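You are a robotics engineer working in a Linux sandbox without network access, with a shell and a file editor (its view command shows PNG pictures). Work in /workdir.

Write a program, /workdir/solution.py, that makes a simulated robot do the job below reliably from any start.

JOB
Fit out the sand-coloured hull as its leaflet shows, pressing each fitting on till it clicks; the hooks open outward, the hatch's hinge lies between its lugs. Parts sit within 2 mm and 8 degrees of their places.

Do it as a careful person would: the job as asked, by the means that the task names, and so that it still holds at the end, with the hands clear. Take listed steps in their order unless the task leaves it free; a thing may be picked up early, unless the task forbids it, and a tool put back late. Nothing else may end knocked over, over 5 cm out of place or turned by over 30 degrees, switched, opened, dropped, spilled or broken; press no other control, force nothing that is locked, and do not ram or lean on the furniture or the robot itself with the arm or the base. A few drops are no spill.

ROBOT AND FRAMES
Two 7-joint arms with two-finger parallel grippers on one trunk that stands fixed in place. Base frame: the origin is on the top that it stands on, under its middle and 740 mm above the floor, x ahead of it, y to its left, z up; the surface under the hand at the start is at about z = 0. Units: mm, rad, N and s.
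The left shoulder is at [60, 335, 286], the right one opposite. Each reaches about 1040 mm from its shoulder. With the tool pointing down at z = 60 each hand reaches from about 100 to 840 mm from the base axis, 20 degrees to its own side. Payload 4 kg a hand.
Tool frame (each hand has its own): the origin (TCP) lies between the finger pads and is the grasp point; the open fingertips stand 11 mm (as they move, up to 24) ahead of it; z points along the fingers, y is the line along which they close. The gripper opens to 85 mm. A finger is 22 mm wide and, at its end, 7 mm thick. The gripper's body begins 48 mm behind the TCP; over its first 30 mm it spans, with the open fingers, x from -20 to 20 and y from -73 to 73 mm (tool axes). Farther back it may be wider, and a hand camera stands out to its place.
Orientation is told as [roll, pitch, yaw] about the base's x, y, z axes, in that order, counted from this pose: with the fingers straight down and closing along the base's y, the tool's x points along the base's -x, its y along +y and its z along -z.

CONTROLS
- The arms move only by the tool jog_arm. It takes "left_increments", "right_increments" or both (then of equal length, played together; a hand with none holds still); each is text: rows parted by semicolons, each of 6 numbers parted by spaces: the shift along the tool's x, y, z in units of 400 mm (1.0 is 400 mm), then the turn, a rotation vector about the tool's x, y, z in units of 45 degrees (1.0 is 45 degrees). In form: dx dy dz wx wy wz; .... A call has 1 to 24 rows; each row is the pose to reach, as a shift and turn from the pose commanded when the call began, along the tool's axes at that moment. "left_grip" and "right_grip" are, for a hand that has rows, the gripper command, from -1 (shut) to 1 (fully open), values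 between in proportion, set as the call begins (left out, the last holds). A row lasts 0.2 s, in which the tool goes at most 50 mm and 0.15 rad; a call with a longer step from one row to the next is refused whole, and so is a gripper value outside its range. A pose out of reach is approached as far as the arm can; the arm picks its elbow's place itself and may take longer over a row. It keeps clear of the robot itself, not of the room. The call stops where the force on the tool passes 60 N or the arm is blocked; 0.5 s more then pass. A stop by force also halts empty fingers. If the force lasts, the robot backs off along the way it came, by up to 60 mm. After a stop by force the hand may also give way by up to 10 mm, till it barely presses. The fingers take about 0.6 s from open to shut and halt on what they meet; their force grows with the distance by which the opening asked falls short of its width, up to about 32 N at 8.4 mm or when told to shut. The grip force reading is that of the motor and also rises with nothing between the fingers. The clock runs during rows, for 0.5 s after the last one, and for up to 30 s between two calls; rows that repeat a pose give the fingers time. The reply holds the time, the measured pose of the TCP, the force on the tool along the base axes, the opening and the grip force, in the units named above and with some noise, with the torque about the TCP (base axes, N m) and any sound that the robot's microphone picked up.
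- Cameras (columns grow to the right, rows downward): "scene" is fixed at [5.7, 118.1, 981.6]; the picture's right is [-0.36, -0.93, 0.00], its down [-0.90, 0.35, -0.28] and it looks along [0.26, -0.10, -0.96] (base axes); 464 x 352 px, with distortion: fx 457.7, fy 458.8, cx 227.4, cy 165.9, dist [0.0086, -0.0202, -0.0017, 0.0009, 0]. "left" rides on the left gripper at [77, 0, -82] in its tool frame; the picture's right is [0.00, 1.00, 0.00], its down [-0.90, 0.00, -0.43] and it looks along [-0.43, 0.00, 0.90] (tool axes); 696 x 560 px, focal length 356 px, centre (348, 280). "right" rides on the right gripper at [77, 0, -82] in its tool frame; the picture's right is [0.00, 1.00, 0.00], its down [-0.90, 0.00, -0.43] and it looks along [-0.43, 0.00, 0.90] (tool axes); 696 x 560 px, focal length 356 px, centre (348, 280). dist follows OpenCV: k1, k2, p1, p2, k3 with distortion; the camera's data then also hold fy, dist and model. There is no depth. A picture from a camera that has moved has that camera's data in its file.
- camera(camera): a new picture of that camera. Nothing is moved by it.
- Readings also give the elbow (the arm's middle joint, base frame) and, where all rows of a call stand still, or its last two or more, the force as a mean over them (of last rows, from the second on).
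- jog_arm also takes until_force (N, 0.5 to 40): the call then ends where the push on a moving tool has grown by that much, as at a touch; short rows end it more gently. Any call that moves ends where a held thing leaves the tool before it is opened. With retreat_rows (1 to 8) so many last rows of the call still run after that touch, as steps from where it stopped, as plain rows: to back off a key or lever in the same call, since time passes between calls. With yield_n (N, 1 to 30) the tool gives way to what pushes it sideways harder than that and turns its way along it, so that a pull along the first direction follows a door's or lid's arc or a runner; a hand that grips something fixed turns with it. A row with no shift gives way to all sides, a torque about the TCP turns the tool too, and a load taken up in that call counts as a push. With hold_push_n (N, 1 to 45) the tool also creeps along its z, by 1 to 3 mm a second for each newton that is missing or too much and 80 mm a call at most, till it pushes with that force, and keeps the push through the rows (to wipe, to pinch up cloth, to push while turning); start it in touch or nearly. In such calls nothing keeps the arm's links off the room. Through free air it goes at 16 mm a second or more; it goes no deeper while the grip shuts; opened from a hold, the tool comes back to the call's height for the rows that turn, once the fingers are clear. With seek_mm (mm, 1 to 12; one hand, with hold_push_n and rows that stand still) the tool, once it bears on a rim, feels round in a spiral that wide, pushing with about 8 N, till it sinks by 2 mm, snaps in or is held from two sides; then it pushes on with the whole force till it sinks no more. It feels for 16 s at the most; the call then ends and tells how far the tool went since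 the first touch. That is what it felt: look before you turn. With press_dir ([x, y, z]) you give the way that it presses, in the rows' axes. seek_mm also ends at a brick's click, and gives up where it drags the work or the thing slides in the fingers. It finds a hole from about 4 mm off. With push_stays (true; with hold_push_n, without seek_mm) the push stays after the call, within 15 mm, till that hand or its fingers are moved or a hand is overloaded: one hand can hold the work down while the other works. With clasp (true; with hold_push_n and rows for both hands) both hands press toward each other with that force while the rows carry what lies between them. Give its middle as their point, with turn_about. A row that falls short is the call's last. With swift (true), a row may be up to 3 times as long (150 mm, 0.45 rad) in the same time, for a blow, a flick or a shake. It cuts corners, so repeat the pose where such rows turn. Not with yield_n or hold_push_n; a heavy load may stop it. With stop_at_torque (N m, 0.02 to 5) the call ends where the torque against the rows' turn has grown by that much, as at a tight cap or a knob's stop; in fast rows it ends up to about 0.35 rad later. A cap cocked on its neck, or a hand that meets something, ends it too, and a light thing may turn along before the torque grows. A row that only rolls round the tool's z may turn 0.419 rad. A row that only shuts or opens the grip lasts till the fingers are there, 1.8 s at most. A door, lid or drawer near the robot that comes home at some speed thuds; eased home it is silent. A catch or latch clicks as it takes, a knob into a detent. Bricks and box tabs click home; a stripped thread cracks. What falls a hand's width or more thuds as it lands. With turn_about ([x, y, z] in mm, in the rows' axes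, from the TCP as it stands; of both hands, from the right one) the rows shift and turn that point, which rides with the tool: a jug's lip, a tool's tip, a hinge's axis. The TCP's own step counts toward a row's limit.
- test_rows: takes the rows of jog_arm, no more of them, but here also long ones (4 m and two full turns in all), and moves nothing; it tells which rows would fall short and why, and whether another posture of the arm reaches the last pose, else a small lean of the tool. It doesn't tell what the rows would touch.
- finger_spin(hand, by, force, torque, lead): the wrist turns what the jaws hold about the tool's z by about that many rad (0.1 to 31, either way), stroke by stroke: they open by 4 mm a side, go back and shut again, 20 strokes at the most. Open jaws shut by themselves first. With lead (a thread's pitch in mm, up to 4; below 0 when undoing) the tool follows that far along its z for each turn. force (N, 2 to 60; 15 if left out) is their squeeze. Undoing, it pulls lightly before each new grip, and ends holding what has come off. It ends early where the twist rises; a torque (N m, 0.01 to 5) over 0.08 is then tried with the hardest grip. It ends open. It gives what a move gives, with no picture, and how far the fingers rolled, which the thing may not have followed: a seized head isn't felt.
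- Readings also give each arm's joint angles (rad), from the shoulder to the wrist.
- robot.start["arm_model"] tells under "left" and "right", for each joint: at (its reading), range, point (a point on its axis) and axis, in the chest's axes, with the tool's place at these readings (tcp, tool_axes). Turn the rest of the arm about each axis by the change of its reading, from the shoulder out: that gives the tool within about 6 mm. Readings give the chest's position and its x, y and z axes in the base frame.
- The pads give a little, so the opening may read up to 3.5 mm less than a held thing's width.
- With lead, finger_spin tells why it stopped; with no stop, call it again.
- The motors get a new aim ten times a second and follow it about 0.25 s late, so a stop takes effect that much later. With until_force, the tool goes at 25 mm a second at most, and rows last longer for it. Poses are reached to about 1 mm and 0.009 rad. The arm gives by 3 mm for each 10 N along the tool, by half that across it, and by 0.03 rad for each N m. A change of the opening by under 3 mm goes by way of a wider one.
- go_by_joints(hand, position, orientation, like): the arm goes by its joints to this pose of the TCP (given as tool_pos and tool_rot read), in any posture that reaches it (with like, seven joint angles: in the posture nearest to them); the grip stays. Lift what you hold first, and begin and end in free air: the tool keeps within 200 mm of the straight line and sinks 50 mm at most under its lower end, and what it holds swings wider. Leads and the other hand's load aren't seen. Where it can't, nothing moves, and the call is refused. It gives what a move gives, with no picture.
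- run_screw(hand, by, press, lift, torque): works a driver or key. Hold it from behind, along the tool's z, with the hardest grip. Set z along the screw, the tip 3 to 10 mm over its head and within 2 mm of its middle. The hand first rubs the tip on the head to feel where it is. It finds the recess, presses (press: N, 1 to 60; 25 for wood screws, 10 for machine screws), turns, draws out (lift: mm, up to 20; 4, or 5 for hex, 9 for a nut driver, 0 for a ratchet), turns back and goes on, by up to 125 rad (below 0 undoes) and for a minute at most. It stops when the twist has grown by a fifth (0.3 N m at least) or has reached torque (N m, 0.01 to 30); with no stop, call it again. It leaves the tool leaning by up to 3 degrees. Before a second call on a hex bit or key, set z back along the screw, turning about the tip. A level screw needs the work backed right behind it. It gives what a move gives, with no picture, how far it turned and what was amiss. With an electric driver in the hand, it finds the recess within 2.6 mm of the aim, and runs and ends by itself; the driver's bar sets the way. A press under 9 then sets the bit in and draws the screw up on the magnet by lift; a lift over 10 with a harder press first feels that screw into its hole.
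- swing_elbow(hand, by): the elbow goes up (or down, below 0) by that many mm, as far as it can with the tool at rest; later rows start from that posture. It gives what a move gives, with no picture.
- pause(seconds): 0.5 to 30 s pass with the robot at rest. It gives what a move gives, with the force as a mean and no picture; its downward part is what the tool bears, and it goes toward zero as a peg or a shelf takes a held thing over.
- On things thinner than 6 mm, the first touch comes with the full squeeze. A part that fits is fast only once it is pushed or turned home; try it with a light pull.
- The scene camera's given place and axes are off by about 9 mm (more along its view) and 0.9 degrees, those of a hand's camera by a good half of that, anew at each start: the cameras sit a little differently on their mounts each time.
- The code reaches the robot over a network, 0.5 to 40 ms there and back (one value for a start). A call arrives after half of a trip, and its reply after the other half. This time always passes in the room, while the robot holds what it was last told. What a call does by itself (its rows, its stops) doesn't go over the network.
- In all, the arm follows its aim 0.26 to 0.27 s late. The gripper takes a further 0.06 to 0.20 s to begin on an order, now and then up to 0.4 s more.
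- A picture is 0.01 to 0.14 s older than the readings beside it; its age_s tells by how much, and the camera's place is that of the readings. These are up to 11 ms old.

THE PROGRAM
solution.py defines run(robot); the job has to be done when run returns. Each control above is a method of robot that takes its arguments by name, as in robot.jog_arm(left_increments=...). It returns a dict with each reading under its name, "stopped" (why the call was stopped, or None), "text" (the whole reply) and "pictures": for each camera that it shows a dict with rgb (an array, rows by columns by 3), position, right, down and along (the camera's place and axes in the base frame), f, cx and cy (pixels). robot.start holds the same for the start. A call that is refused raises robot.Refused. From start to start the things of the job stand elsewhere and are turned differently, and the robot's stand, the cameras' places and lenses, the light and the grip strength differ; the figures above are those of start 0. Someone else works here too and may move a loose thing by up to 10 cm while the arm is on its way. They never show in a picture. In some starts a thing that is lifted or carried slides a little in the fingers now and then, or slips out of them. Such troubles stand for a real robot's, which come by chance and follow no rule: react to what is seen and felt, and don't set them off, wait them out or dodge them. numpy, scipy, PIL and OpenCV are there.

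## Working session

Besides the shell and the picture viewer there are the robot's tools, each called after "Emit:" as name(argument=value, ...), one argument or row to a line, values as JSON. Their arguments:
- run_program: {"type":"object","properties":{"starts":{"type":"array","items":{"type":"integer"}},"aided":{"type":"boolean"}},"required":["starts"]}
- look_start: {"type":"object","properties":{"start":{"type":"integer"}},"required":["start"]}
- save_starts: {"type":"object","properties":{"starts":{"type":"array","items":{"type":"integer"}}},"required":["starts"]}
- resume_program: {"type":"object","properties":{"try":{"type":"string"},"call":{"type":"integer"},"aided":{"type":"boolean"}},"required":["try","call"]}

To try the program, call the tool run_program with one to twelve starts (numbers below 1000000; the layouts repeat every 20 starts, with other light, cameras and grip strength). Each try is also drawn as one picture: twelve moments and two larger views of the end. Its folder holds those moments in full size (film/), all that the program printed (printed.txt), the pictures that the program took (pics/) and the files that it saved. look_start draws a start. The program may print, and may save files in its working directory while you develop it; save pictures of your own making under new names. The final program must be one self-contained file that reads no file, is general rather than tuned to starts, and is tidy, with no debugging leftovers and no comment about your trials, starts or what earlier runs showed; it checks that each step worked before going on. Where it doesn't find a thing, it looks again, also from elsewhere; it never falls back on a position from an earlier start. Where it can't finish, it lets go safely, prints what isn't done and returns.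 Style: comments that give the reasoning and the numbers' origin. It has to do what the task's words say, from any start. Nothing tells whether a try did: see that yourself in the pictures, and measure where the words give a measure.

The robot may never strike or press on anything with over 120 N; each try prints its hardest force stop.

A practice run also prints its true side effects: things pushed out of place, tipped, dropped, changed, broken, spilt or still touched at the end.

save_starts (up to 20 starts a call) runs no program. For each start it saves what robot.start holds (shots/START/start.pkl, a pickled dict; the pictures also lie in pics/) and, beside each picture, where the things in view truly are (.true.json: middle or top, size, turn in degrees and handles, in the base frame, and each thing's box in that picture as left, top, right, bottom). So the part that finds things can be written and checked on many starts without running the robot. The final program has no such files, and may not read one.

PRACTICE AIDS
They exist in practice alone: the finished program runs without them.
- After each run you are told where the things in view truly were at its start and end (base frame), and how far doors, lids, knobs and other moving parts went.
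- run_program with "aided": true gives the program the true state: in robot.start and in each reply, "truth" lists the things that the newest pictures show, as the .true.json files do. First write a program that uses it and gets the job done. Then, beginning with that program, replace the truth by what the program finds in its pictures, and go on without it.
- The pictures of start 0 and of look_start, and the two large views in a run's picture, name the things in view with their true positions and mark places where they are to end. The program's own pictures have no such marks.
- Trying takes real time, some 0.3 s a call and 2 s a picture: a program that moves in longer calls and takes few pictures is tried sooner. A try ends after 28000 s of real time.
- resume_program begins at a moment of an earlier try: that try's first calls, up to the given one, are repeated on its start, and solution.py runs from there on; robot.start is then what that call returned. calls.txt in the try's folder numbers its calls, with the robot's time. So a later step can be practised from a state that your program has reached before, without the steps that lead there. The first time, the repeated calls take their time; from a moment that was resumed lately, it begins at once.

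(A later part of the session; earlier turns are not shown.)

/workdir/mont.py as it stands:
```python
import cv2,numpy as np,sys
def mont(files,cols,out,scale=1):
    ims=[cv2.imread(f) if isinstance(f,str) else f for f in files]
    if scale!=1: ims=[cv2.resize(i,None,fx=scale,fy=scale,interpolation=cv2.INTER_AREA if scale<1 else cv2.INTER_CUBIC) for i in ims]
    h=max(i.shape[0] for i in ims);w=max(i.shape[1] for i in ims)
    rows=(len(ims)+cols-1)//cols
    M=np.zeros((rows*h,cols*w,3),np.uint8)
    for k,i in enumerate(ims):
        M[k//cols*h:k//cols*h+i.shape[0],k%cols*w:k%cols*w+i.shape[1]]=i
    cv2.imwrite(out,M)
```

```bash
cd /workdir; head -c 29000 src/f_job.py
```

```text
# -------------------------------------------------------------------- the job

EYE = np.array([77.0, 0, -82])  # a hand camera's place in its tool frame
SIGHT = about_y(-17 * DEG) @ Z  # the middle of that part of its picture which the fingers leave free
ATTEMPTS = 20  # for one step; turning a fitting over takes three of them

# Ways to look at a place, the best first: (times as far, degrees round it, degrees off the vertical, degrees of roll).
VANTAGES = sorted(grid([1, 1.25, 1.55], [0, 25, -25, 50, -50, 90, -90, 135, -135, 180], [35, 22, 45], [0, 40, -40, 90, -90, 180]),
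                  key=lambda way: abs(way - [0, 0, 35, 0]) @ [150, 1, 2, 0.2])


@dataclass(eq=False)
class Thing:
    """A fitting that is not yet known to be fast on the hull."""
    kind: Kind
    pose: np.ndarray

    @property
    def middle(self):
        return apply(self.pose, self.kind.shape.middle)


def around(place, by):
    return (place[0] - by, place[0] + by), (place[1] - by, place[1] + by)


def within(place, area):
    return all(low < value < high for value, (low, high) in zip(place, area))


class Job:
    def __init__(self, robot):
        self.link = Link(robot)
        self.arms = [Arm(self.link, "left"), Arm(self.link, "right")]  # the one at work comes first
        self.hull = self.rack = None
        self.loose, self.fitted = [], {}  # fitted: step's number -> (kind, seat)
        self.carrying = None  # (kind, its pose in the tool frame)
        self.last_seen = None  # where a fitting was when it went missing
        self.setbacks = self.heard = 0  # setbacks in this step, and the number of sounds before it
        self.random = np.random.default_rng(0)

    # ---- what stands where

    def solids(self, without=None):
        """All that is known to be there; `without` is a Thing, HULL or RACK."""
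        solids = TRUNK + list(COLUMNS.values())
        if self.hull is not None:
            solids += NEIGHBOURS.at(self.hull) + (HULL.at(self.hull) if without is not HULL else [])
            solids += [s for kind, seat in self.fitted.values() for s in kind.shape.at(self.hull @ seat)]
        if self.rack is not None and without is not RACK:
            solids += RACK.at(self.rack)
        return solids + [s for thing in self.loose if thing is not without for s in thing.kind.shape.at(thing.pose)]

    def obstacles(self, arm, without=None):
        """What an arm must keep clear of.  Before the idle one moves, the other will have been stowed."""
        other, = (a for a in self.arms if a is not arm)
        tool, links = other.forward(other.joints if arm is self.arms[0] else other.rest()[1])
        cloud = np.vstack([links, balls(apply(tool, [0 * Z, -90 * Z]), [60, 90])])
        cubes = [Solid("any", box(-r, r, -r, r, -r, r) + centre) for *centre, r in cloud]
        return Obstacles(self.solids(without) + cubes + [TABLE])

    @property
    def bench(self):
        """The part of the table where fittings may lie: from the robot to the leaflet, from the other kit to the wall."""
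        x, y = self.hull[:2, 3]
        return (0, x + 130), (y - 450, y + 380)

    # ---- getting about

    def cloud(self, arm):
        cloud = hand_cloud(arm.opening)
        if arm.holding:
            kind, held = self.carrying
            cloud = np.vstack([cloud, carried(held, kind.cloud)])
        return cloud

    def travel(self, arm, tool, joints, via=()):
        problem = (arm.tool, arm.joints), (tool, joints), self.cloud(arm), self.obstacles(arm)
        way = arm.holding and arm.glide(*problem, via) or arm.swing(*problem) or arm.explore(*problem)
        if not way:
            raise Blocked("no free way there")
        arm.follow(way)

    def stow(self, arm):
        try:
            self.travel(arm, *arm.rest())
        except Blocked:  # too near something for the bounds used here: straight up is free
            if arm.tool[2, 3] < 250:
                arm.feel(Z * (250 - arm.tool[2, 3]), 10)
            arm.go(*arm.rest())

    def use(self, arm):
        """Let this arm work, with the other one out of its way."""
        if arm is not self.arms[0]:
            self.stow(self.arms[0])
            self.arms.reverse()
        if not arm.camera.calibrated:
            self.calibrate(arm)

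    # ---- looking

    def vantages(self, arm, target, distance, azimuth, taken):
        """Stations from which the camera sees a target, the best first, unlike the eyes already `taken`."""
        obstacles, cloud = self.obstacles(arm), hand_cloud(OPEN)
        for far, swerve, slant, spin in VANTAGES:
            outward = about_z(azimuth + swerve * DEG) @ about_y(slant * DEG) @ Z
            if any(unit(eye - target) @ outward > np.cos(24 * DEG) for eye in taken):
                continue
            axes = about_z(azimuth + (swerve + spin + 180) * DEG) @ UPRIGHT
            axes = aligned(axes @ SIGHT, -outward) @ axes
            eye = target + outward * distance * far
            tool = frame(eye - axes @ EYE, axes)
            joints = arm.posture(tool, obstacles)
            if (joints is not None and obstacles.gap(carried(tool, cloud)) > 20
                    and cast(obstacles.solids, eye, -outward[None])[0][0] > distance * far - 45):
                yield tool, joints

    def look(self, arm, target, distance, azimuths):
        """Views of a target from about these azimuths (degrees), as many as the arm can get."""
        if arm.opening < OPEN - 5:
            arm.grip(OPEN)
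        views = []
        for azimuth in azimuths:
            stations = self.vantages(arm, np.array(target, float), distance, azimuth * DEG, [v.eye for v in views])
            for station in itertools.islice(stations, 8):
                with contextlib.suppress(Blocked):
                    self.travel(arm, *station)
                    views.append(arm.view())
                    break
        return views

    def look_round(self, target, distance, azimuths=(60, 180, 300)):
        """Views from several sides; other ones after each setback, and by the other arm if need be."""
        azimuths = np.array(azimuths) + (0, 20, -20, 45)[self.setbacks % 4]
        for arm in list(self.arms):
            self.use(arm)
            facing = np.arctan2(*arm.tool[1::-1, 0]) / DEG % 360
            views = self.look(arm, target, distance, azimuths[::1 if facing < azimuths.mean() else -1])
            if len(views) >= 2:
                return views
        raise Setback("no view of the place")

    def find_hull(self):
        """The hull's rough pose, from the pictures at hand or else from new ones."""
        pictures = self.link.readings["pictures"]
        views = [View(pictures[a.hand], a.camera, a.tool, a.opening) for a in self.arms if a.hand in pictures]
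        for target in ([400, 50, 0], [400, 250, 0], [300, -150, 0], None):
            evidence = [Evidence(view, []) for view in views]
            pose, seen = find_slab(evidence, "sand", (85, 265), 51, ((150, 650), (-350, 450)))
            if seen > 0.6:
                self.hull = pose
                return
            if target:
                self.stow(self.arms[1])
                views += self.look(self.arms[0], target, 480, [180])
        raise Setback("the hull is not to be seen")

    def calibrate(self, arm):
        """Fit a camera's mounting error and the hull's pose together, from views all round the hull."""
        first = not any(a.camera.calibrated for a in self.arms)
        for distance in (210, 260):
            views = [view for y, azimuths in ((-130, (-90, -170)), (0, (180,)), (130, (170, 90)), (-60, (70,)))
                     for view in self.look(arm, apply(self.hull, [0, y, 45]), distance, azimuths)]
            modes = freedom((8, 8, 0.5), (0.1, 0.1, 3)) if first else freedom((1, 1, 0.2), (0.05, 0.05, 0.3))
            fits = []
            for yaw in (0, np.pi)[:1 + first]:  # seen roughly, its two ends are alike
                arm.camera.mount = np.eye(4)
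                pose, matched = refine(HULL, self.hull @ frame(axes=about_z(yaw)), modes, views, [],
                                       (20, 14, 9, 6, 4, 3, 2, 2), arm.camera)
                fits.append((matched, yaw, pose, arm.camera.mount))
            matched, _, pose, arm.camera.mount = max(fits)
            if matched > 0.5 and len(views) >= 3:
                self.hull, arm.camera.calibrated = pose, True
                return
        raise Setback(f"the {arm.hand} camera could not be matched to the hull")

    def track_hull(self, views, extra=()):
        """The hull has about a millimetre of play in its cradle, so every view of it is used."""
        others = self.solids(HULL)[len(TRUNK):] + list(extra)
        pose, matched = refine(HULL, self.hull, freedom((0.7, 0.7, 0), (0, 0, 0.25)), views, others, (4, 3, 2))
        if matched > 0.4:
            self.hull = pose

    def track_rack(self, views, evidence):
        pose, seen = find_slab(evidence, "white", (48, 220), 5, self.bench, ("red", "dark"), self.rack)
        slide = freedom((0.3, 0.3, 0), (0, 0, 0.2)) if pose is self.rack else freedom((3, 3, 0), (0, 0, 2))
        self.rack = refine(RACK, pose, slide, views, self.solids(RACK), (6, 4, 3))[0] if seen > 0.45 else None

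    def study(self, views, area):
        """Bring all that is known up to date with these views; fittings within the area are found anew."""
        self.track_hull(views)
        self.loose = [thing for thing in self.loose if agreement(thing.kind, thing.pose, views, self.solids(thing)) > 0.4]
        before = [thing for thing in self.loose if within(thing.middle, area)]
        self.loose = [thing for thing in self.loose if thing not in before]
        evidence = [Evidence(view, self.solids(RACK)) for view in views]
        self.track_rack(views, evidence)
        for e in evidence:
            e.explain(RACK.at(self.rack) if self.rack is not None else [])
        kinds = [kind for kind in KINDS if self.needed(kind)]
        for place in sightings(evidence, area):
            found = recognise(kinds, place, evidence, self.solids())
            if found:
                self.loose.append(Thing(*found))
                for e in evidence:
                    e.explain(found[0].shape.at(found[1]))
        # What was there before, and is neither found nor seen to be gone, is taken to be there still.
        self.loose += [old for old in before if all(norm(old.middle - new.middle) > 12 for new in self.loose)]

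    def needed(self, kind):
        return sum(k is kind and number not in self.fitted for number, (k, _) in enumerate(STEPS))

    def missing(self, kind):
        return self.needed(kind) - sum(thing.kind is kind for thing in self.loose)

    def survey(self):
        """Look over the whole bench, in two rows of overlapping views."""
        arm, ((x0, x1), (y0, y1)) = self.arms[0], self.bench
        rows = np.linspace(y1 - 130, y0 + 190, 4)
        views = []
        for x, azimuth, ys in ((x0 + 0.65 * (x1 - x0), 180, rows), (x0 + 0.3 * (x1 - x0), 0, rows[::-1])):
            for y in ys:
                views += self.look(arm, [x, y, 0], 340, [azimuth + 40 * (self.setbacks % 3)])
        self.study(views, self.bench)

    def search(self, kind):
        """Look for a missing fitting: where it was last, then all over, then closely round the hull."""
        if self.last_seen is not None:
            place, self.last_seen = self.last_seen * [1, 1, 0] + 15 * Z, None
            self.study(self.look_round(place, 240), around(place, 130))
        if self.missing(kind) > 0:
            self.survey()
        for x, y in grid([-60, 60], [-150, 0, 150]):
            if self.missing(kind) > 0:
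                place = apply(self.hull, [x, y, 35])
                self.study(self.look_round(place, 200), around(place, 90))

    def inspect(self, kind, seat):
        """Choose a fitting of this kind and look at it closely."""
        if self.missing(kind) > 0 and (self.last_seen is not None or self.missing(kind) == self.needed(kind)):
            self.search(kind)
        place = (self.hull @ seat)[:3, 3]
        things = [thing for thing in self.loose if thing.kind is kind]
        if not things:
            raise Setback("it is not to be found")
        # The nearest first, which also clears away any that has fallen by the seat.
        thing = min(things, key=lambda t: norm(t.middle - place) + 40 * self.setbacks * self.random.random())
        self.last_seen = thing.middle
        side = np.arctan2(*thing.pose[1::-1, 1]) / DEG % 180  # square to its y, the box shows its straps
        self.study(self.look_round(thing.middle, 180, side + np.array([0, 90, 180]) + 90 * (1 - 2 * (side > 90))),
                   around(thing.middle, 24))
        things = [t for t in self.loose if t.kind is kind and norm(t.middle - thing.middle) < 30]
        if not things:
            raise Setback("it is no longer where it was")
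        self.last_seen = None
        return min(things, key=lambda t: norm(t.middle - thing.middle))

    # ---- handling

    def options(self, thing):
        """(arm, cost of using it, its obstacles) for each arm.  Changing arms takes time, but may get round a setback."""
        return [(arm, 0.6 * (i != (self.setbacks % 3 == 2)), self.obstacles(arm, thing)) for i, arm in enumerate(self.arms)]

    def stands(self, thing):
        """Goals on free patches of the table; the nearer to upright the fitting comes to stand, the cheaper."""
        kind = thing.kind
        spots = grid(np.arange(120, 400, 15), np.arange(-240, 400, 15), [3])
        free = np.min([solid.distance(spots) for solid in self.solids(thing)], 0)
        stretch = np.max([abs(norm(spots[:, :2] - arm.shoulder[:2], axis=1) - 450) for arm in self.arms], 0)
        merit = np.minimum(free, 110) - 0.5 * np.maximum(stretch - 130, 0) - 0.08 * norm(spots - thing.middle, axis=1)
        merit[free < kind.shape.radius + 10] = -np.inf
        chosen = []
        while len(chosen) < 3 and merit.max() > -np.inf:
            chosen.append(spots[merit.argmax()] * [1, 1, 0])
            merit[norm(spots - chosen[-1], axis=1) < 70] = -np.inf
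        goals, arms = [], self.options(thing)
        for down in kind.stands:
            poses = [frame(spot, about_z(yaw * DEG)) @ kind.lying(down) for spot in chosen
                     for yaw in self.random.permutation(12) * 30]
            poses = [pose for pose in poses if can_right(kind, pose, arms)]
            if poses:  # merely shifting it, no more upright than before, is the last resort
                goals.append(Goal(6 + 3 * down[2] + 10 * (-down[2] < thing.pose[2, 2] + 0.5), poses))
        return goals

    def detour(self, start, end):
        """Corners of a way that is short, and shortest over the hull, where a fall would be worst."""
        a, b = apply(inverse(self.hull), [start, end])[:, :2]
        corners = [(-120, 230 * np.sign(a[1])), (-120, b[1]), (-120, 230 * np.sign(b[1])), (b[0], 230 * np.sign(b[1]))]

        def toll(way):
            legs = [np.linspace(p, q, 40) for p, q in itertools.pairwise([a, *way, b])]
            return sum(norm(leg[-1] - leg[0]) * (1 + 3 * (abs(leg) < [100, 210]).all(1).mean()) + 15 for leg in legs)

        best = min((way for count in range(4) for way in itertools.combinations(corners, count)), key=toll)
        return [apply(self.hull, [*corner, 0]) + (end - apply(self.hull, [*b, 0])) for corner in best]

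    def pick(self, thing, transfer):
        arm, kind, grasp = transfer.arm, thing.kind, transfer.grasp
        self.use(arm)
        arm.grip(transfer.width + transfer.pick.spare)
        self.travel(arm, backed(thing.pose @ grasp, APPROACH), transfer.pick.joints)
        # It may have been moved meanwhile.
        view, others = arm.view(), self.solids(thing)
        self.loose.remove(thing)
        self.last_seen = thing.middle
        pose, matched = refine(kind.shape, thing.pose, freedom((0.5, 0.5, 0.1), (0.2, 0.2, 1)), [view], others, (4, 3, 2))
        if matched < 0.55 - 0.04 * self.setbacks or agreement(kind, pose, [view], others) < 0.7:
            raise Setback("it is no longer where it was")
        if arm.feel(backed(pose @ grasp, 2.5)[:3, 3] - arm.tool[:3, 3], 4):
            raise Setback("the fingers met something on the way down")
        arm.go(pose @ grasp, within=0.6)
        arm.grip(max(transfer.width - 9, 0))  # the full squeeze, but no further should it pop out
        if abs(arm.opening - transfer.width) > 3.5:  # the pads' give
            arm.grip(transfer.width + transfer.pick.spare)
            raise Setback("the fingers did not close on it")
        arm.holding, self.carrying = arm.opening, (kind, inverse(grasp))
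        arm.go(raised(arm.tool, 18))
        self.measure(arm)

    def measure(self, arm):
        """Find how the fitting lies in the fingers, where it may have slid or tipped."""
        kind, held = self.carrying
        view, tool = arm.view(), arm.tool
        pose, axes = tool @ held, tool[:3, :3]
        pads = apply(tool, Z * (tip_lead(arm.opening) - 6)) - pose[:3, 3]
        # The pads centre and square it; it can slide, mostly downward, and turn between them.
        modes = np.c_[freedom((0.7, 0.2, 0.7), (0.5, 4, 0.5), axes, pads), np.r_[3 * np.cross(axes[:, 1], np.cross(Z, axes[:, 1])), 0, 0, 0],
                      np.r_[0, 0, 0, pose[:3, 2] * 2 * DEG * (kind is HATCH)]]
        others = self.solids()
        found, matched = refine(kind.shape, pose, modes, [view], others, (9, 6, 4, 3, 2))
        if matched < 0.6:
            far, more = refine(kind.shape, pose, 3 * modes, [view], others, (24, 16, 10, 6, 4, 3, 2))
            found = far if more > matched + 0.15 else found
        if agreement(kind, found, [view], others) < 0.7:
            raise Setback("it lies askew in the fingers")
        self.carrying = kind, inverse(tool) @ found
        self.track_hull([view], kind.shape.at(found))

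    def carry(self, arm, pose, joints, height):
        """Take the fitting to some height above a pose."""
        tool = raised(pose, height) @ inverse(self.carrying[1])
        self.travel(arm, *(arm.station(tool, joints) or (tool, joints)), self.detour(arm.tool[:3, 3], tool[:3, 3]))
        self.measure(arm)

    def let_go(self, arm, spare):
        """Open, draw back, and note where the fitting was left."""
        kind, held = self.carrying
        thing = Thing(kind, arm.tool @ held)
        arm.ease()
        arm.grip(arm.opening + spare)
        self.loose.append(thing)
        self.last_seen = None
        arm.go(backed(arm.tool, APPROACH))
        return thing

    def set_down(self, arm, stop):
        self.carry(arm, stop.pose, stop.joints, 12)
        arm.go(raised(stop.pose, 2.5) @ inverse(self.carrying[1]))
        arm.feel(-Z * 6, 1.5)
        self.let_go(arm, stop.spare)

    @property
    def clicked(self):
        """Whether the last sound in this step was a click, and not that of something coming loose again."""
        return self.link.sounds[self.heard:][-1:] in (["snap"], ["click"])

    def insert(self, arm, stop):
        """Press the fitting on with the fingers that hold it, and leave it there."""
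        kind, seat = self.carrying[0], inverse(self.hull) @ stop.pose
        self.carry(arm, stop.pose, stop.joints, kind.entry + 9)

        def proud():
            return (arm.tool @ self.carrying[1] - self.hull @ seat)[2, 3]

        for feel_round in (False, False, True, True):
            arm.go(raised(self.hull @ seat, kind.entry + 1.5) @ inverse(self.carrying[1]), within=0.35)
            arm.push(-Z, 6)
            if not self.clicked and proud() > kind.entry - 4 and feel_round:
                arm.push(-Z, 10, rows=2, seek_mm=3)
            if not self.clicked and proud() < kind.entry - 4:  # it has entered and is only tight, or else has slid
                arm.push(-Z, 14)
                if not self.clicked:
                    self.measure(arm)
            if self.clicked or proud() < 2:
                return self.let_go(arm, stop.spare)
            arm.go(raised(arm.tool, kind.entry + 6 - proud()))
            self.measure(arm)
        raise Setback("it does not go on")

    def press(self, thing):
        """Press with the shut fingertips on a fitting that is on its place but has not clicked."""
        top = apply(thing.pose, thing.kind.shape.corners[:, 2].max() * Z)
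        for lean, arm, yaw in itertools.product((0, 20, -20), list(self.arms), (0, 180, 90, 270)):
            axes = about_z(yaw * DEG) @ UPRIGHT @ about_y(lean * DEG)
            tool = frame(top + 4 * Z - axes @ [-11 * np.sign(lean), 0, tip_lead(0)], axes)  # leaning, its low edge presses
            obstacles = self.obstacles(arm, thing)
            joints = arm.posture(tool, obstacles, [raised(tool, APPROACH)])
            if joints is not None and obstacles.gap(carried(raised(tool, -8), hand_cloud(0))) > FINGER_GAP:
                with contextlib.suppress(Blocked):
                    self.use(arm)
                    self.travel(arm, raised(tool, APPROACH), joints)
                    arm.grip(0)
                    for force in (6, 12, 8, 8):  # again if it stays silent at first, or springs back
                        before = len(self.link.sounds)
                        arm.go(tool)
                        arm.push(-Z, force)
                        arm.go(raised(tool, APPROACH))
                        if self.link.sounds[before:][-1:] != ["pop"] and (self.link.sounds[before:] or force > 10):
                            break
                    return
        raise Blocked("the fingers cannot get at its top")

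    def offset(self, thing, seat):
        """How far a fitting is from a seat: sideways, upward, and the angle."""
        seat = self.hull @ seat
        shift = thing.pose[:3, 3] - seat[:3, 3]
        angle = apart(thing.kind.twins, seat[:3, :3], thing.pose[:3, :3])
        return norm(shift[:2]), shift[2], np.arccos(min(thing.pose[2, 2], 1)) if thing.kind is WHEEL else angle

    def sits(self, thing, seat, views):
        """Whether the views show a fitting on its seat, within the job's 2 mm and 8 degrees."""
        self.track_hull(views)
        kind, others = thing.kind, self.solids(thing)
        modes = freedom((0.7, 0.7, 2), (2, 2, 2 * (kind is not WHEEL)))
        thing.pose = refine(kind.shape, self.hull @ seat, modes, views, others)[0]
        sideways, upward, angle = self.offset(thing, seat)
        return max(sideways, upward) < 2 and angle < 8 * DEG and agreement(kind, thing.pose, views, others) > 0.7

    def attempt(self, kind, seat):
        """One round of looking and acting; tells whether the fitting is now fast on its seat."""
        thing = self.inspect(kind, seat)
        sideways, upward, angle = self.offset(thing, seat)
        entered = sideways < 3.5 and upward < kind.entry - 2 and angle < 15 * DEG
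        if not entered or not self.clicked and self.setbacks % 3 == 2:  # pressing alone has not helped
            self.heard = len(self.link.sounds)
            goals = [Goal(0, [self.hull @ seat @ twin], seat=True) for twin in kind.twins] + self.stands(thing)
            transfer = plan(kind, thing.pose, goals, self.options(thing), lambda n: 0.15 * self.setbacks * self.random.random(n))
            if transfer is None:
                raise Blocked("the fingers cannot get at it")
            self.pick(thing, transfer)
            if not transfer.seat:
                self.set_down(transfer.arm, transfer.place)
                return False
            thing = self.insert(transfer.arm, transfer.place)
        if not self.clicked:
            self.press(thing)
        if not self.sits(thing, seat, [self.arms[0].view()]):  # if in doubt from here, look from two sides
            if not self.sits(thing, seat, self.look_round(thing.middle, 190, (120, 240))):
                raise Setback("it does not sit on its place")
        # If it clicked once and pressing brings no second click, then what popped since was another fitting.
        if not set(self.link.sounds[self.heard:]) - {"pop"}:
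            raise Setback("it has not clicked")
        self.loose.remove(thing)
        return True

    def recover(self):
        """After a setback: set down what is still held, and get the hand into free air."""
        arm = self.arms[0]
        if self.carrying and self.last_seen is not None:
            self.last_seen = (arm.tool @ self.carrying[1])[:3, 3]
        with contextlib.suppress(Setback):
            if arm.holding:
                kind, held = self.carrying
                arm.feel(Z * 15, 8)
                obstacles = self.obstacles(arm)
                goals = [goal for goal in self.stands(Thing(kind, arm.tool @ held))
                         if leaning((goal.poses[0] @ inverse(held))[None], arm.opening)[0] < np.inf]
                stop = next(filter(None, (release(arm, goal, inverse(held), arm.opening, obstacles) for goal in goals)), None)
                if stop:
                    self.set_down(arm, stop)
        with contextlib.suppress(Setback):
            if arm.holding:  # no better place was reached: down to whatever is below
                arm.feel(-Z * arm.tool[2, 3], 2)
                self.let_go(arm, 8)
        self.carrying = None
        if self.obstacles(arm).gap(carried(arm.tool, hand_cloud(OPEN)), 25) < 20:
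            arm.feel(Z * 45, 8)

    def fit(self, number):
        """Do one step of the leaflet."""
        self.setbacks, self.heard, reason = 0, len(self.link.sounds), "it could not be brought upright"
        for _ in range(ATTEMPTS):
            try:
                if self.attempt(*STEPS[number]):
                    self.fitted[number] = STEPS[number]
                    self.carrying = None
                    return
            except (Setback, ValueError) as setback:  # the latter: pictures that give nothing to compute with
                self.setbacks, reason = self.setbacks + 1, setback
                self.recover()
        raise Setback(f"{STEPS[number][0].name}: {reason}")

    def check(self):
        """Look at the fitted hull once more, and take back into the work whatever has left its seat."""
        views = [view for y in (-130, 0, 130) for view in self.look_round(apply(self.hull, [0, y, 50]), 220, (120, 240))]
        for number, (kind, seat) in reversed(list(self.fitted.items())):
            del self.fitted[number]
            thing = Thing(kind, self.hull @ seat)
            self.loose.append(thing)
            if self.sits(thing, seat, views):
                if self.link.fast <= len(self.fitted):  # one of them has popped since it clicked
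                    with contextlib.suppress(Setback):
                        self.press(thing)
                self.loose.remove(thing)
                self.fitted[number] = kind, seat

    def work(self):
        self.find_hull()
        for arm in self.arms[::-1]:
            self.stow(arm)
        self.use(self.arms[0])
        self.survey()
        for _ in range(3):
            for number in range(len(STEPS)):
                if number not in self.fitted:
                    self.fit(number)
            self.check()
            if len(self.fitted) == len(STEPS):
                break


def run(robot):
    job = Job(robot)
    try:
        job.work()
    except (Setback, ValueError) as setback:
        print(f"Stopped: {setback}.")
    with contextlib.suppress(Setback):
        job.recover()
        job.stow(job.arms[0])
    left = [kind.name for number, (kind, _) in enumerate(STEPS) if number not in job.fitted]
    print("Not fitted: " + ", ".join(left) + "." if left else "All ten fittings have clicked on and sit in their places.")
```

```bash
cd /workdir; cat harness.py force.py rr.sh dev.py t6.py; ./rr.sh 021_start2 1345 1356 right
```

```text
# ======================= dev harness (not part of the final program) =======================
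import pickle, time, traceback
np.set_printoptions(suppress=True, precision=2, linewidth=200)
LOG = open('trace.txt', 'w')
PICS = open('views.pkl', 'wb')
G = dict(real={}, n=0, truth={}, job=None, t0=time.time(), views=0, last=None)
def say(*a):
    print('[%d]' % G['n'], *a, file=LOG, flush=True)
def dump(*rec):
    pickle.dump(rec, PICS); PICS.flush()
def show(T):
    return '%s z%s x%s' % (T[:3, 3].round(1), T[:3, 2].round(2), T[:3, 0].round(2))
class Spy:
    def __init__(s, r): s.r = r; s.start = r.start; s.Refused = r.Refused; s.f = open('replies.txt', 'w')
    def __getattr__(s, k):
        def f(**a):
            t = time.time()
            try: r = getattr(s.r, k)(**a)
            except s.Refused as e:
                say('!! refused', k, e, a); raise
            G['n'] += 1; G['real'][k] = G['real'].get(k, 0) + time.time() - t
            s.f.write('#%d %s %s\n%s\n' % (G['n'], k, str(a)[:300], r['text'].split('truth')[0])); s.f.flush()
            if k == 'camera': G['last'] = r.get('truth')
            else:
                for l in r['text'].split('truth')[0].split('\n'):
                    if l and (not l.startswith(('left_', 'right_', 'left j', 'right j', 'time', 'chest', 'hardest', 'stops so', 'head'))): say('   >>', k, l[:200])
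            return r
        return f
def wrap(cls, name, before=None, after=None):
    f = getattr(cls, name) if not isinstance(cls, dict) else cls[name]
    def g(*a, **k):
        if before: before(*a, **k)
        t = time.time()
        try: r = f(*a, **k)
        except Setback as e:
            if name in ('attempt', 'work'): say('XX', name, type(e).__name__, e)
            raise
        except Exception:
            if name == 'attempt': say('XX BUG', traceback.format_exc())
            raise
        if after: after(r, time.time() - t, *a, **k)
        return r
    if isinstance(cls, dict): cls[name] = g
    else: setattr(cls, name, g)
_vinit = View.__init__
def vinit(s, picture, camera, tool, opening):
    _vinit(s, picture, camera, tool, opening)
    s.id = G['views']; G['views'] += 1; s.truth = G['last']; s.call = G['n']
    dump('view', s.id, G['n'], {k: v for k, v in picture.items() if k != 'rgb'}, [a.hand for a in G['job'].arms if a.camera is camera][0], tool, opening, s.truth)
View.__init__ = vinit
def state(j):
    return dict(hull=j.hull, rack=j.rack, loose=[(t.kind.name, t.pose) for t in j.loose], fitted=list(j.fitted),
                mounts={a.hand: a.camera.mount for a in j.arms}, carrying=j.carrying and (j.carrying[0].name, j.carrying[1]))
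TRUE_MID = {'hatch cover': [-5, 0, 5.5]}
def err(kind, pose, truth):
    c = apply(pose, TRUE_MID.get(kind.name, kind.shape.middle))
    T = [t for t in truth or [] if kind.name in t['name']]
    if not T: return 'no truth'
    t = min(T, key=lambda t: norm(t['centre'] - c))
    return 'err %s yaw %.0f/%.0f tilt %.0f/%s' % ((c - t['centre']).round(1), np.arctan2(pose[1, 0], pose[0, 0]) / DEG, t['yaw'], np.arccos(np.clip(pose[2, 2], -1, 1)) / DEG, t['tilt'])
def b_study(j, views, area):
    dump('study', [v.id for v in views], area, state(j)); G['old'] = list(j.loose)
def a_study(r, dt, j, views, area):
    truth = [t for v in views for t in v.truth or []][::-1]
    say('study', [v.id for v in views], '%.1fs' % dt, 'hull', j.hull[:3, 3].round(2), '%.2f' % (np.arctan2(j.hull[1, 0], j.hull[0, 0]) / DEG), 'rack', j.rack is not None and j.rack[:2, 3].round(1), 'n', len(j.loose))
    for t in j.loose:
        if t not in G['old']: say('    +', t.kind.name, t.middle.round(1), err(t.kind, t.pose, truth))
    dump('studied', [v.id for v in views], state(j))
wrap(Job, 'study', b_study, a_study)
wrap(Job, 'calibrate', lambda j, arm: dump('calibrate', G['views'], state(j)), lambda r, dt, j, arm: (say('calibrated', arm.hand, difference(arm.camera.mount, np.eye(4)) * [1, 1, 1, 1e3, 1e3, 1e3], show(j.hull)), dump('calibrated', G['views'], state(j))))
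wrap(Job, 'attempt', lambda j, kind, seat: say('== attempt', kind.name, seat[:3, 3], 'setbacks', j.setbacks, 't', j.link.readings['time_s']), lambda r, dt, *a: say('   ->', r))
wrap(Job, 'work')
def a_plan(r, dt, kind, pose, *a):
    if r is None: return say('plan: none %.1fs' % dt)
    t0, t1 = r.pick.pose @ r.grasp, r.place.pose @ r.grasp
    say('plan %.1fs' % dt, r.arm.hand, 'seat' if r.seat else 'DOWN ' + show(r.place.pose), 'w', r.width, 'tip', apply(r.grasp, Z * tip_lead(r.width)).round(1), 'tilt %.0f/%.0f' % (np.arccos(-t0[2, 2].clip(-1, 1)) / DEG, np.arccos(-t1[2, 2].clip(-1, 1)) / DEG),
        'cam', t1[:3, 0].round(1), 'spare', r.pick.spare, r.place.spare, 'cost %.2f %.2f' % (r.pick.cost, r.place.cost), 'q3', r.pick.joints[2].round(2), r.place.joints[2].round(2))
wrap(globals(), 'plan', None, a_plan)
def b_measure(j, arm): G['held'] = j.carrying[1]; G['hull'] = j.hull; dump('measure', G['views'], state(j))
def a_measure(r, dt, j, arm):
    k, h = j.carrying
    say('   measure', G['views'] - 1, 'w %.1f m %.2f a %.2f' % (arm.opening, G['matched'], G['agree']), difference(h, G['held']) * [1, 1, 1, 57, 57, 57], err(k, arm.tool @ h, G['last']), 'hull', (difference(j.hull, G['hull']) * 1)[:2])
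wrap(Job, 'measure', b_measure, a_measure)
def a_push(r, dt, arm, d, f, **k):
    j = G['job']
    say('   push', f, k, 'foot', j.carrying and apply(inverse(j.hull), (arm.tool @ j.carrying[1])[:3, 3]).round(2), 'F', arm.reading('ft_force'))
wrap(Arm, 'push', None, a_push)
wrap(Job, 'sits', lambda j, t, seat, views: dump('sits', [v.id for v in views], t.kind.name, seat, state(j)), lambda r, dt, j, t, seat, views: say('   sits', r, [v.id for v in views][:2], 'm %.2f a %.2f' % (G['matched'], G['agree']), t.kind.name, np.array(j.offset(t, seat)) * [1, 1, 57], err(t.kind, t.pose, [x for v in views for x in v.truth or []])))
wrap(globals(), 'refine', None, lambda r, dt, shape, *a, **k: shape is not HULL and G.update(matched=r[1]))
wrap(globals(), 'agreement', None, lambda r, dt, *a: G.update(agree=r))
def b_feel(arm, shift, force):
    if force == 4: say('   pickview', G['views'] - 1, 'm %.2f a %.2f' % (G['matched'], G['agree']))
wrap(Arm, 'feel', b_feel)
wrap(Job, 'press', lambda j, t: say('   PRESS', t.kind.name))
wrap(Job, 'search', lambda j, k: say('   SEARCH', k.name, j.last_seen))
_jinit = Job.__init__
def jinit(s, robot): _jinit(s, robot); G['job'] = s
Job.__init__ = jinit
_run = run
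def run(robot):
    try: _run(Spy(robot))
    except Exception:
        say(traceback.format_exc()); print(traceback.format_exc()[-600:])
    say('END real %.0f sim %s' % (time.time() - G['t0'], G['job'].link.readings['time_s']), G['job'].link.sounds, {k: round(v) for k, v in G['real'].items()})


# dev only: let go of each fitting once on the last stretch of its way, to practise recovery
ATTEMPTS = 10
_follow, _fit, _insert = Arm.follow, Job.fit, Job.insert
def follow(arm, stations):
    if not (G.get('armed') and G.get('inserting') and arm.holding): return _follow(arm, stations)
    G['armed'] = False
    way = [(arm.tool, arm.joints)] + list(stations); left = G['rng'].uniform(8, 90)
    for i in range(len(way) - 1, 0, -1):
        d = norm((way[i][0] - way[i - 1][0])[:2, 3])
        if d > left: break
        left -= d
    t = 1 - min(left / max(d, 1e-6), 1); a, b = way[i - 1], way[i]
    _follow(arm, way[1:i]); arm.go(nudged(a[0], t * difference(b[0], a[0])), a[1] + t * (b[1] - a[1]))
    j = G['job']; say('   FORCED drop at', apply(inverse(j.hull), (arm.tool @ j.carrying[1])[:3, 3]).round())
    arm.grip(arm.opening + 6)
    raise Dropped('forced')
def insert(j, arm, stop):
    G['inserting'] = True
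    try: return _insert(j, arm, stop)
    finally: G['inserting'] = False
def fit(j, number):
    G.setdefault('rng', np.random.default_rng(int(j.link.robot.start['pictures']['scene']['rgb'].sum())))
    if number in G.setdefault('given up', set()): return
    G['armed'] = number not in G.setdefault('tried', set()); G['tried'].add(number)
    try: _fit(j, number)
    except Setback as e:
        say('GAVE UP', number, e); print('GAVE UP', number, e); G['given up'].add(number)
Arm.follow, Job.fit, Job.insert = follow, fit, insert
#!/bin/bash
# rr.sh RUN a b hand: short replies
python3 - "$@" <<'PY'
import sys,re
run,a,b=sys.argv[1],int(sys.argv[2]),int(sys.argv[3]);hand=sys.argv[4] if len(sys.argv)>4 else 'left'
for blk in re.split(r'\n(?=#\d+ )','\n'+open(f'runs/{run}/replies.txt').read()):
    m=re.match(r'#(\d+) (\w+) (.*)',blk)
    if not m or not a<=int(m[1])<=b or m[2] in('camera',): continue
    g=lambda k:(re.search(hand+'_'+k+r': (.*)',blk) or [0,''])[1]
    extra=[l for l in blk.split('\n')[1:] if l and not l.startswith(('left_','right_','time','chest','head'))]
    arg=re.sub(r"'(like|orientation)': \[.*?(\]|$)",'',m[3]);arg=re.sub(r'(\.\d\d)\d+',r'\1',arg);arg=re.sub(r"(0.00 0.00 0.00 0 0 0;?)+",'0',arg)
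    print(m[1],m[2],arg[:110],'\n    ',g('tool_pos'),g('tool_rot'),'F',g('ft_force'),'w',g('grip_width'),g('grasp_force'),' | '.join(extra)[:160])
PY
import pickle,time,json,sys,glob
from prog import *
import prog
from mont import mont
np.set_printoptions(suppress=True,precision=2,linewidth=190)
KN={k.name:k for k in KINDS}
def records(run):
    f=open(run+'/views.pkl','rb');R=[]
    while True:
        try: R.append(pickle.load(f))
        except Exception: return R
class Fake:
    Refused=KeyError
    def __init__(s,st): s.start=st
class Log:
    def __init__(s,run):
        s.dir=glob.glob(f'runs/{run}' if 'start' in run else f'runs/{run}*')[0];s.files={tuple(np.round(json.load(open(f))['position'],1))+(f[:-5].split('_')[-1],):f[:-5]+'.png' for f in glob.glob(s.dir+'/pics/*.json')}
        s.R=records(s.dir);s.V={r[1]:r for r in s.R if r[0]=='view'};s.cache={}
        s.job=Job(Fake(pickle.load(open('shots/0/start.pkl','rb'))));s.arm={a.hand:a for a in s.job.arms}
        for i in (0,1): s.view(i)
        for a in s.job.arms:
            t,q=a.rest();s.job.link.readings[a.hand+'_joint angles']=q;s.job.link.readings[a.hand+'_tool_pos']=t[:3,3]
    def view(s,i):
        if i not in s.cache:
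            _,_,call,pic,hand,tool,op,truth=s.V[i]
            if 'rgb' not in pic: pic=dict(pic,rgb=cv2.imread(s.files[tuple(np.round(pic['position'],1))+(hand,)])[:,:,::-1].copy())
            v=View(pic,s.arm[hand].camera,tool,op);v.truth=truth;v.id=i;v.tool=tool;v.opening=op;v.rgb=pic['rgb'];v.hand=hand;s.cache[i]=v
        return s.cache[i]
    def set(s,st):
        j=s.job;j.hull=st['hull'];j.rack=st['rack'];j.loose=[Thing(KN[n],p) for n,p in st['loose']];j.fitted={i:STEPS[i] for i in st['fitted']}
        for h,m in st['mounts'].items(): s.arm[h].camera.mount=m
        j.carrying=st['carrying'] and (KN[st['carrying'][0]],st['carrying'][1]);return j
    def of(s,tag): return [r for r in s.R if r[0]==tag]
def draw(view,items,job=None,scale=1,crop=None,reach=2):
    """items: (shape,pose,others)"""
    im=cv2.resize(view.rgb[:,:,::-1],None,fx=scale,fy=scale,interpolation=cv2.INTER_CUBIC)
    for shape,pose,others in items:
        P,u,n,c=outline(shape,pose,view,others)
        if not len(P): continue
        d=edge_offsets(view,u,n,c,reach)
        for p,e in zip((u+.5)*scale-.5,d): cv2.circle(im,tuple(np.int32(p*16)),8 if scale<2 else 14,(255,0,255) if np.isnan(e) else (0,255,0) if abs(e)<1 else (0,0,255),-1,shift=4)
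    if crop is not None:
        c,r=crop;u=np.clip(view.project(np.array(c,float)),r,np.array([696,560])-r)*scale;r*=scale;x,y=np.int32(u)-int(r);im=im[max(y,0):y+int(2*r),max(x,0):x+int(2*r)].copy()
    cv2.putText(im,str(view.id),(4,16),0,.55,(0,255,255),1)
    return im
def world(j):
    return [(HULL,j.hull,j.solids(HULL))]+([(RACK,j.rack,j.solids(RACK))] if j.rack is not None else [])+[(t.kind.shape,t.pose,j.solids(t)) for t in j.loose]
def classes(v):
    im=np.zeros((560,696,3),np.float32)
    for c,col in dict(red=(0,0,255),green=(0,200,0),sand=(0,200,255),dark=(200,0,200),white=(255,255,255),table=(160,100,0)).items(): im+=v.colour[c][...,None]*np.float32(col)
    return im.clip(0,255).astype(np.uint8)
def recal(L):
    """recalibrate both cameras from the log's calibration views, with the present code"""
    out={}
    for (_,a,s0),(_,b,s1) in zip(L.of('calibrate'),L.of('calibrated')):
        V=[L.view(i) for i in range(a,b)];cam=V[0].camera;cam.mount=s1['mounts'][V[0].hand]
        p,m=refine(HULL,s1['hull'],freedom((2,2,.5),(.1,.1,1)),V,[],(4,3,2,2),cam);out[V[0].hand]=cam.mount
    for r in L.R:
        if isinstance(r[-1],dict) and 'mounts' in r[-1]: r[-1]['mounts'].update(out)
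    return out
# replay the studies of a log with the present code: t6.py RUN [first view ids]
from dev import *
TRUE_MID = {'hatch cover': [-5, 0, 5.5]}
def err(kind, pose, truth):
    c = apply(pose, TRUE_MID.get(kind.name, kind.shape.middle))
    T = [t for t in truth or [] if kind.name in t['name']]
    if not T: return 'no truth yaw %.0f tilt %.0f'%(np.arctan2(pose[1, 0], pose[0, 0]) / DEG, np.arccos(np.clip(pose[2, 2], -1, 1)) / DEG)
    t = min(T, key=lambda t: norm(t['centre'] - c))
    return 'err %s yaw %.0f/%.0f tilt %.0f/%s' % ((c - t['centre']).round(1), np.arctan2(pose[1, 0], pose[0, 0]) / DEG, t['yaw'], np.arccos(np.clip(pose[2, 2], -1, 1)) / DEG, t['tilt'])
def replay(run,ids):
  L=Log(run)
  for _,vs,area,st in L.of('study'):
    if ids and vs[0] not in ids: continue
    j=L.set(st);V=[L.view(i) for i in vs];old=list(j.loose)
    t=time.time();j.study(V,area)
    print(run[4:],vs[0],'%.1fs'%(time.time()-t),'n',len(old),len(j.loose))
    for t in j.loose:
        if t not in old:
            near=sorted(V,key=lambda v:norm(v.eye-t.middle))[:4]
            m=refine(t.kind.shape,t.pose,freedom(.1,.1),near,j.solids(t),(2,))[1]
            print('    +',t.kind.name,t.middle.round(1),'m %.2f'%m,err(t.kind,t.pose,[x for v in V for x in v.truth or []][::-1]))
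    for i in vs: L.cache.pop(i,None)
if __name__=='__main__': replay(sys.argv[1],[int(a) for a in sys.argv[2:]])
1345 go_by_joints {'hand': 'right', 'position': [276.89, 210.81, 63.0], ,  
     [276.7, 211.4, 62.8] [0.016, -0.159, 2.023] F [0.3, 0.2, 0.3] w 22.1 29.0 
1346 go_by_joints {'hand': 'right', 'position': [295.08, 270.88, 87.0], ,  
     [294.9, 271.1, 86.6] [0.012, -0.147, 1.81] F [0.7, -1.0, -0.2] w 22.1 29.5 
1347 go_by_joints {'hand': 'right', 'position': [363.20, 270.85, 87.0], , } 
     [362.9, 270.9, 86.4] [0.0, -0.147, 1.573] F [0.2, 0.6, 0.0] w 22.1 28.7 
1348 go_by_joints {'hand': 'right', 'position': [363.20, 270.85, 70.13], ,  
     [363.8, 270.9, 70.0] [0.0, -0.147, 1.573] F [0.2, -0.1, -0.3] w 22.1 28.8 
1349 pause {'seconds': 0.5} 
     [363.6, 270.8, 69.8] [0.0, -0.147, 1.573] F [1.3, -0.9, -0.9] w 22.1 28.7 
1351 go_by_joints {'hand': 'right', 'position': [363.29, 270.18, 63.16], , } 
     [363.0, 271.3, 67.0] [0.0, -0.197, 1.569] F [-1.6, -0.2, 5.3] w 22.1 28.6 
1352 go_by_joints {'hand': 'right', 'position': [363.29, 270.18, 63.16], , } 
     [363.4, 271.1, 67.0] [0.004, -0.196, 1.569] F [-0.2, -0.1, 5.1] w 22.1 28.9 
1353 go_by_joints {'hand': 'right', 'position': [363.29, 270.18, 63.16], , } 
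     [363.9, 271.0, 67.0] [0.004, -0.194, 1.567] F [-0.4, -0.5, 5.6] w 22.1 28.4 
1354 jog_arm {'right_increments': '-0.00 0.00 -0.03 0 0 0', 'until_force': 8} 
     [363.3, 270.0, 78.8] [0.005, -0.192, 1.567] F [0.3, 0.0, -0.6] w 22.1 29.0 right joints allow a turn about the tool's z of: [0.873, -6.283]
1355 go_by_joints {'hand': 'right', 'position': [363.3, 270.0, 113.88], , } 
     [363.6, 270.3, 113.6] [0.005, -0.192, 1.567] F [0.0, 0.5, -0.1] w 22.1 29.2 
1356 go_by_joints {'hand': 'right', 'position': [329.04, 209.32, 113.88], ,  
     [329.0, 209.2, 114.4] [-0.075, -0.042, 2.466] F [0.0, 0.8, -0.7] w 22.1 28.5 
```

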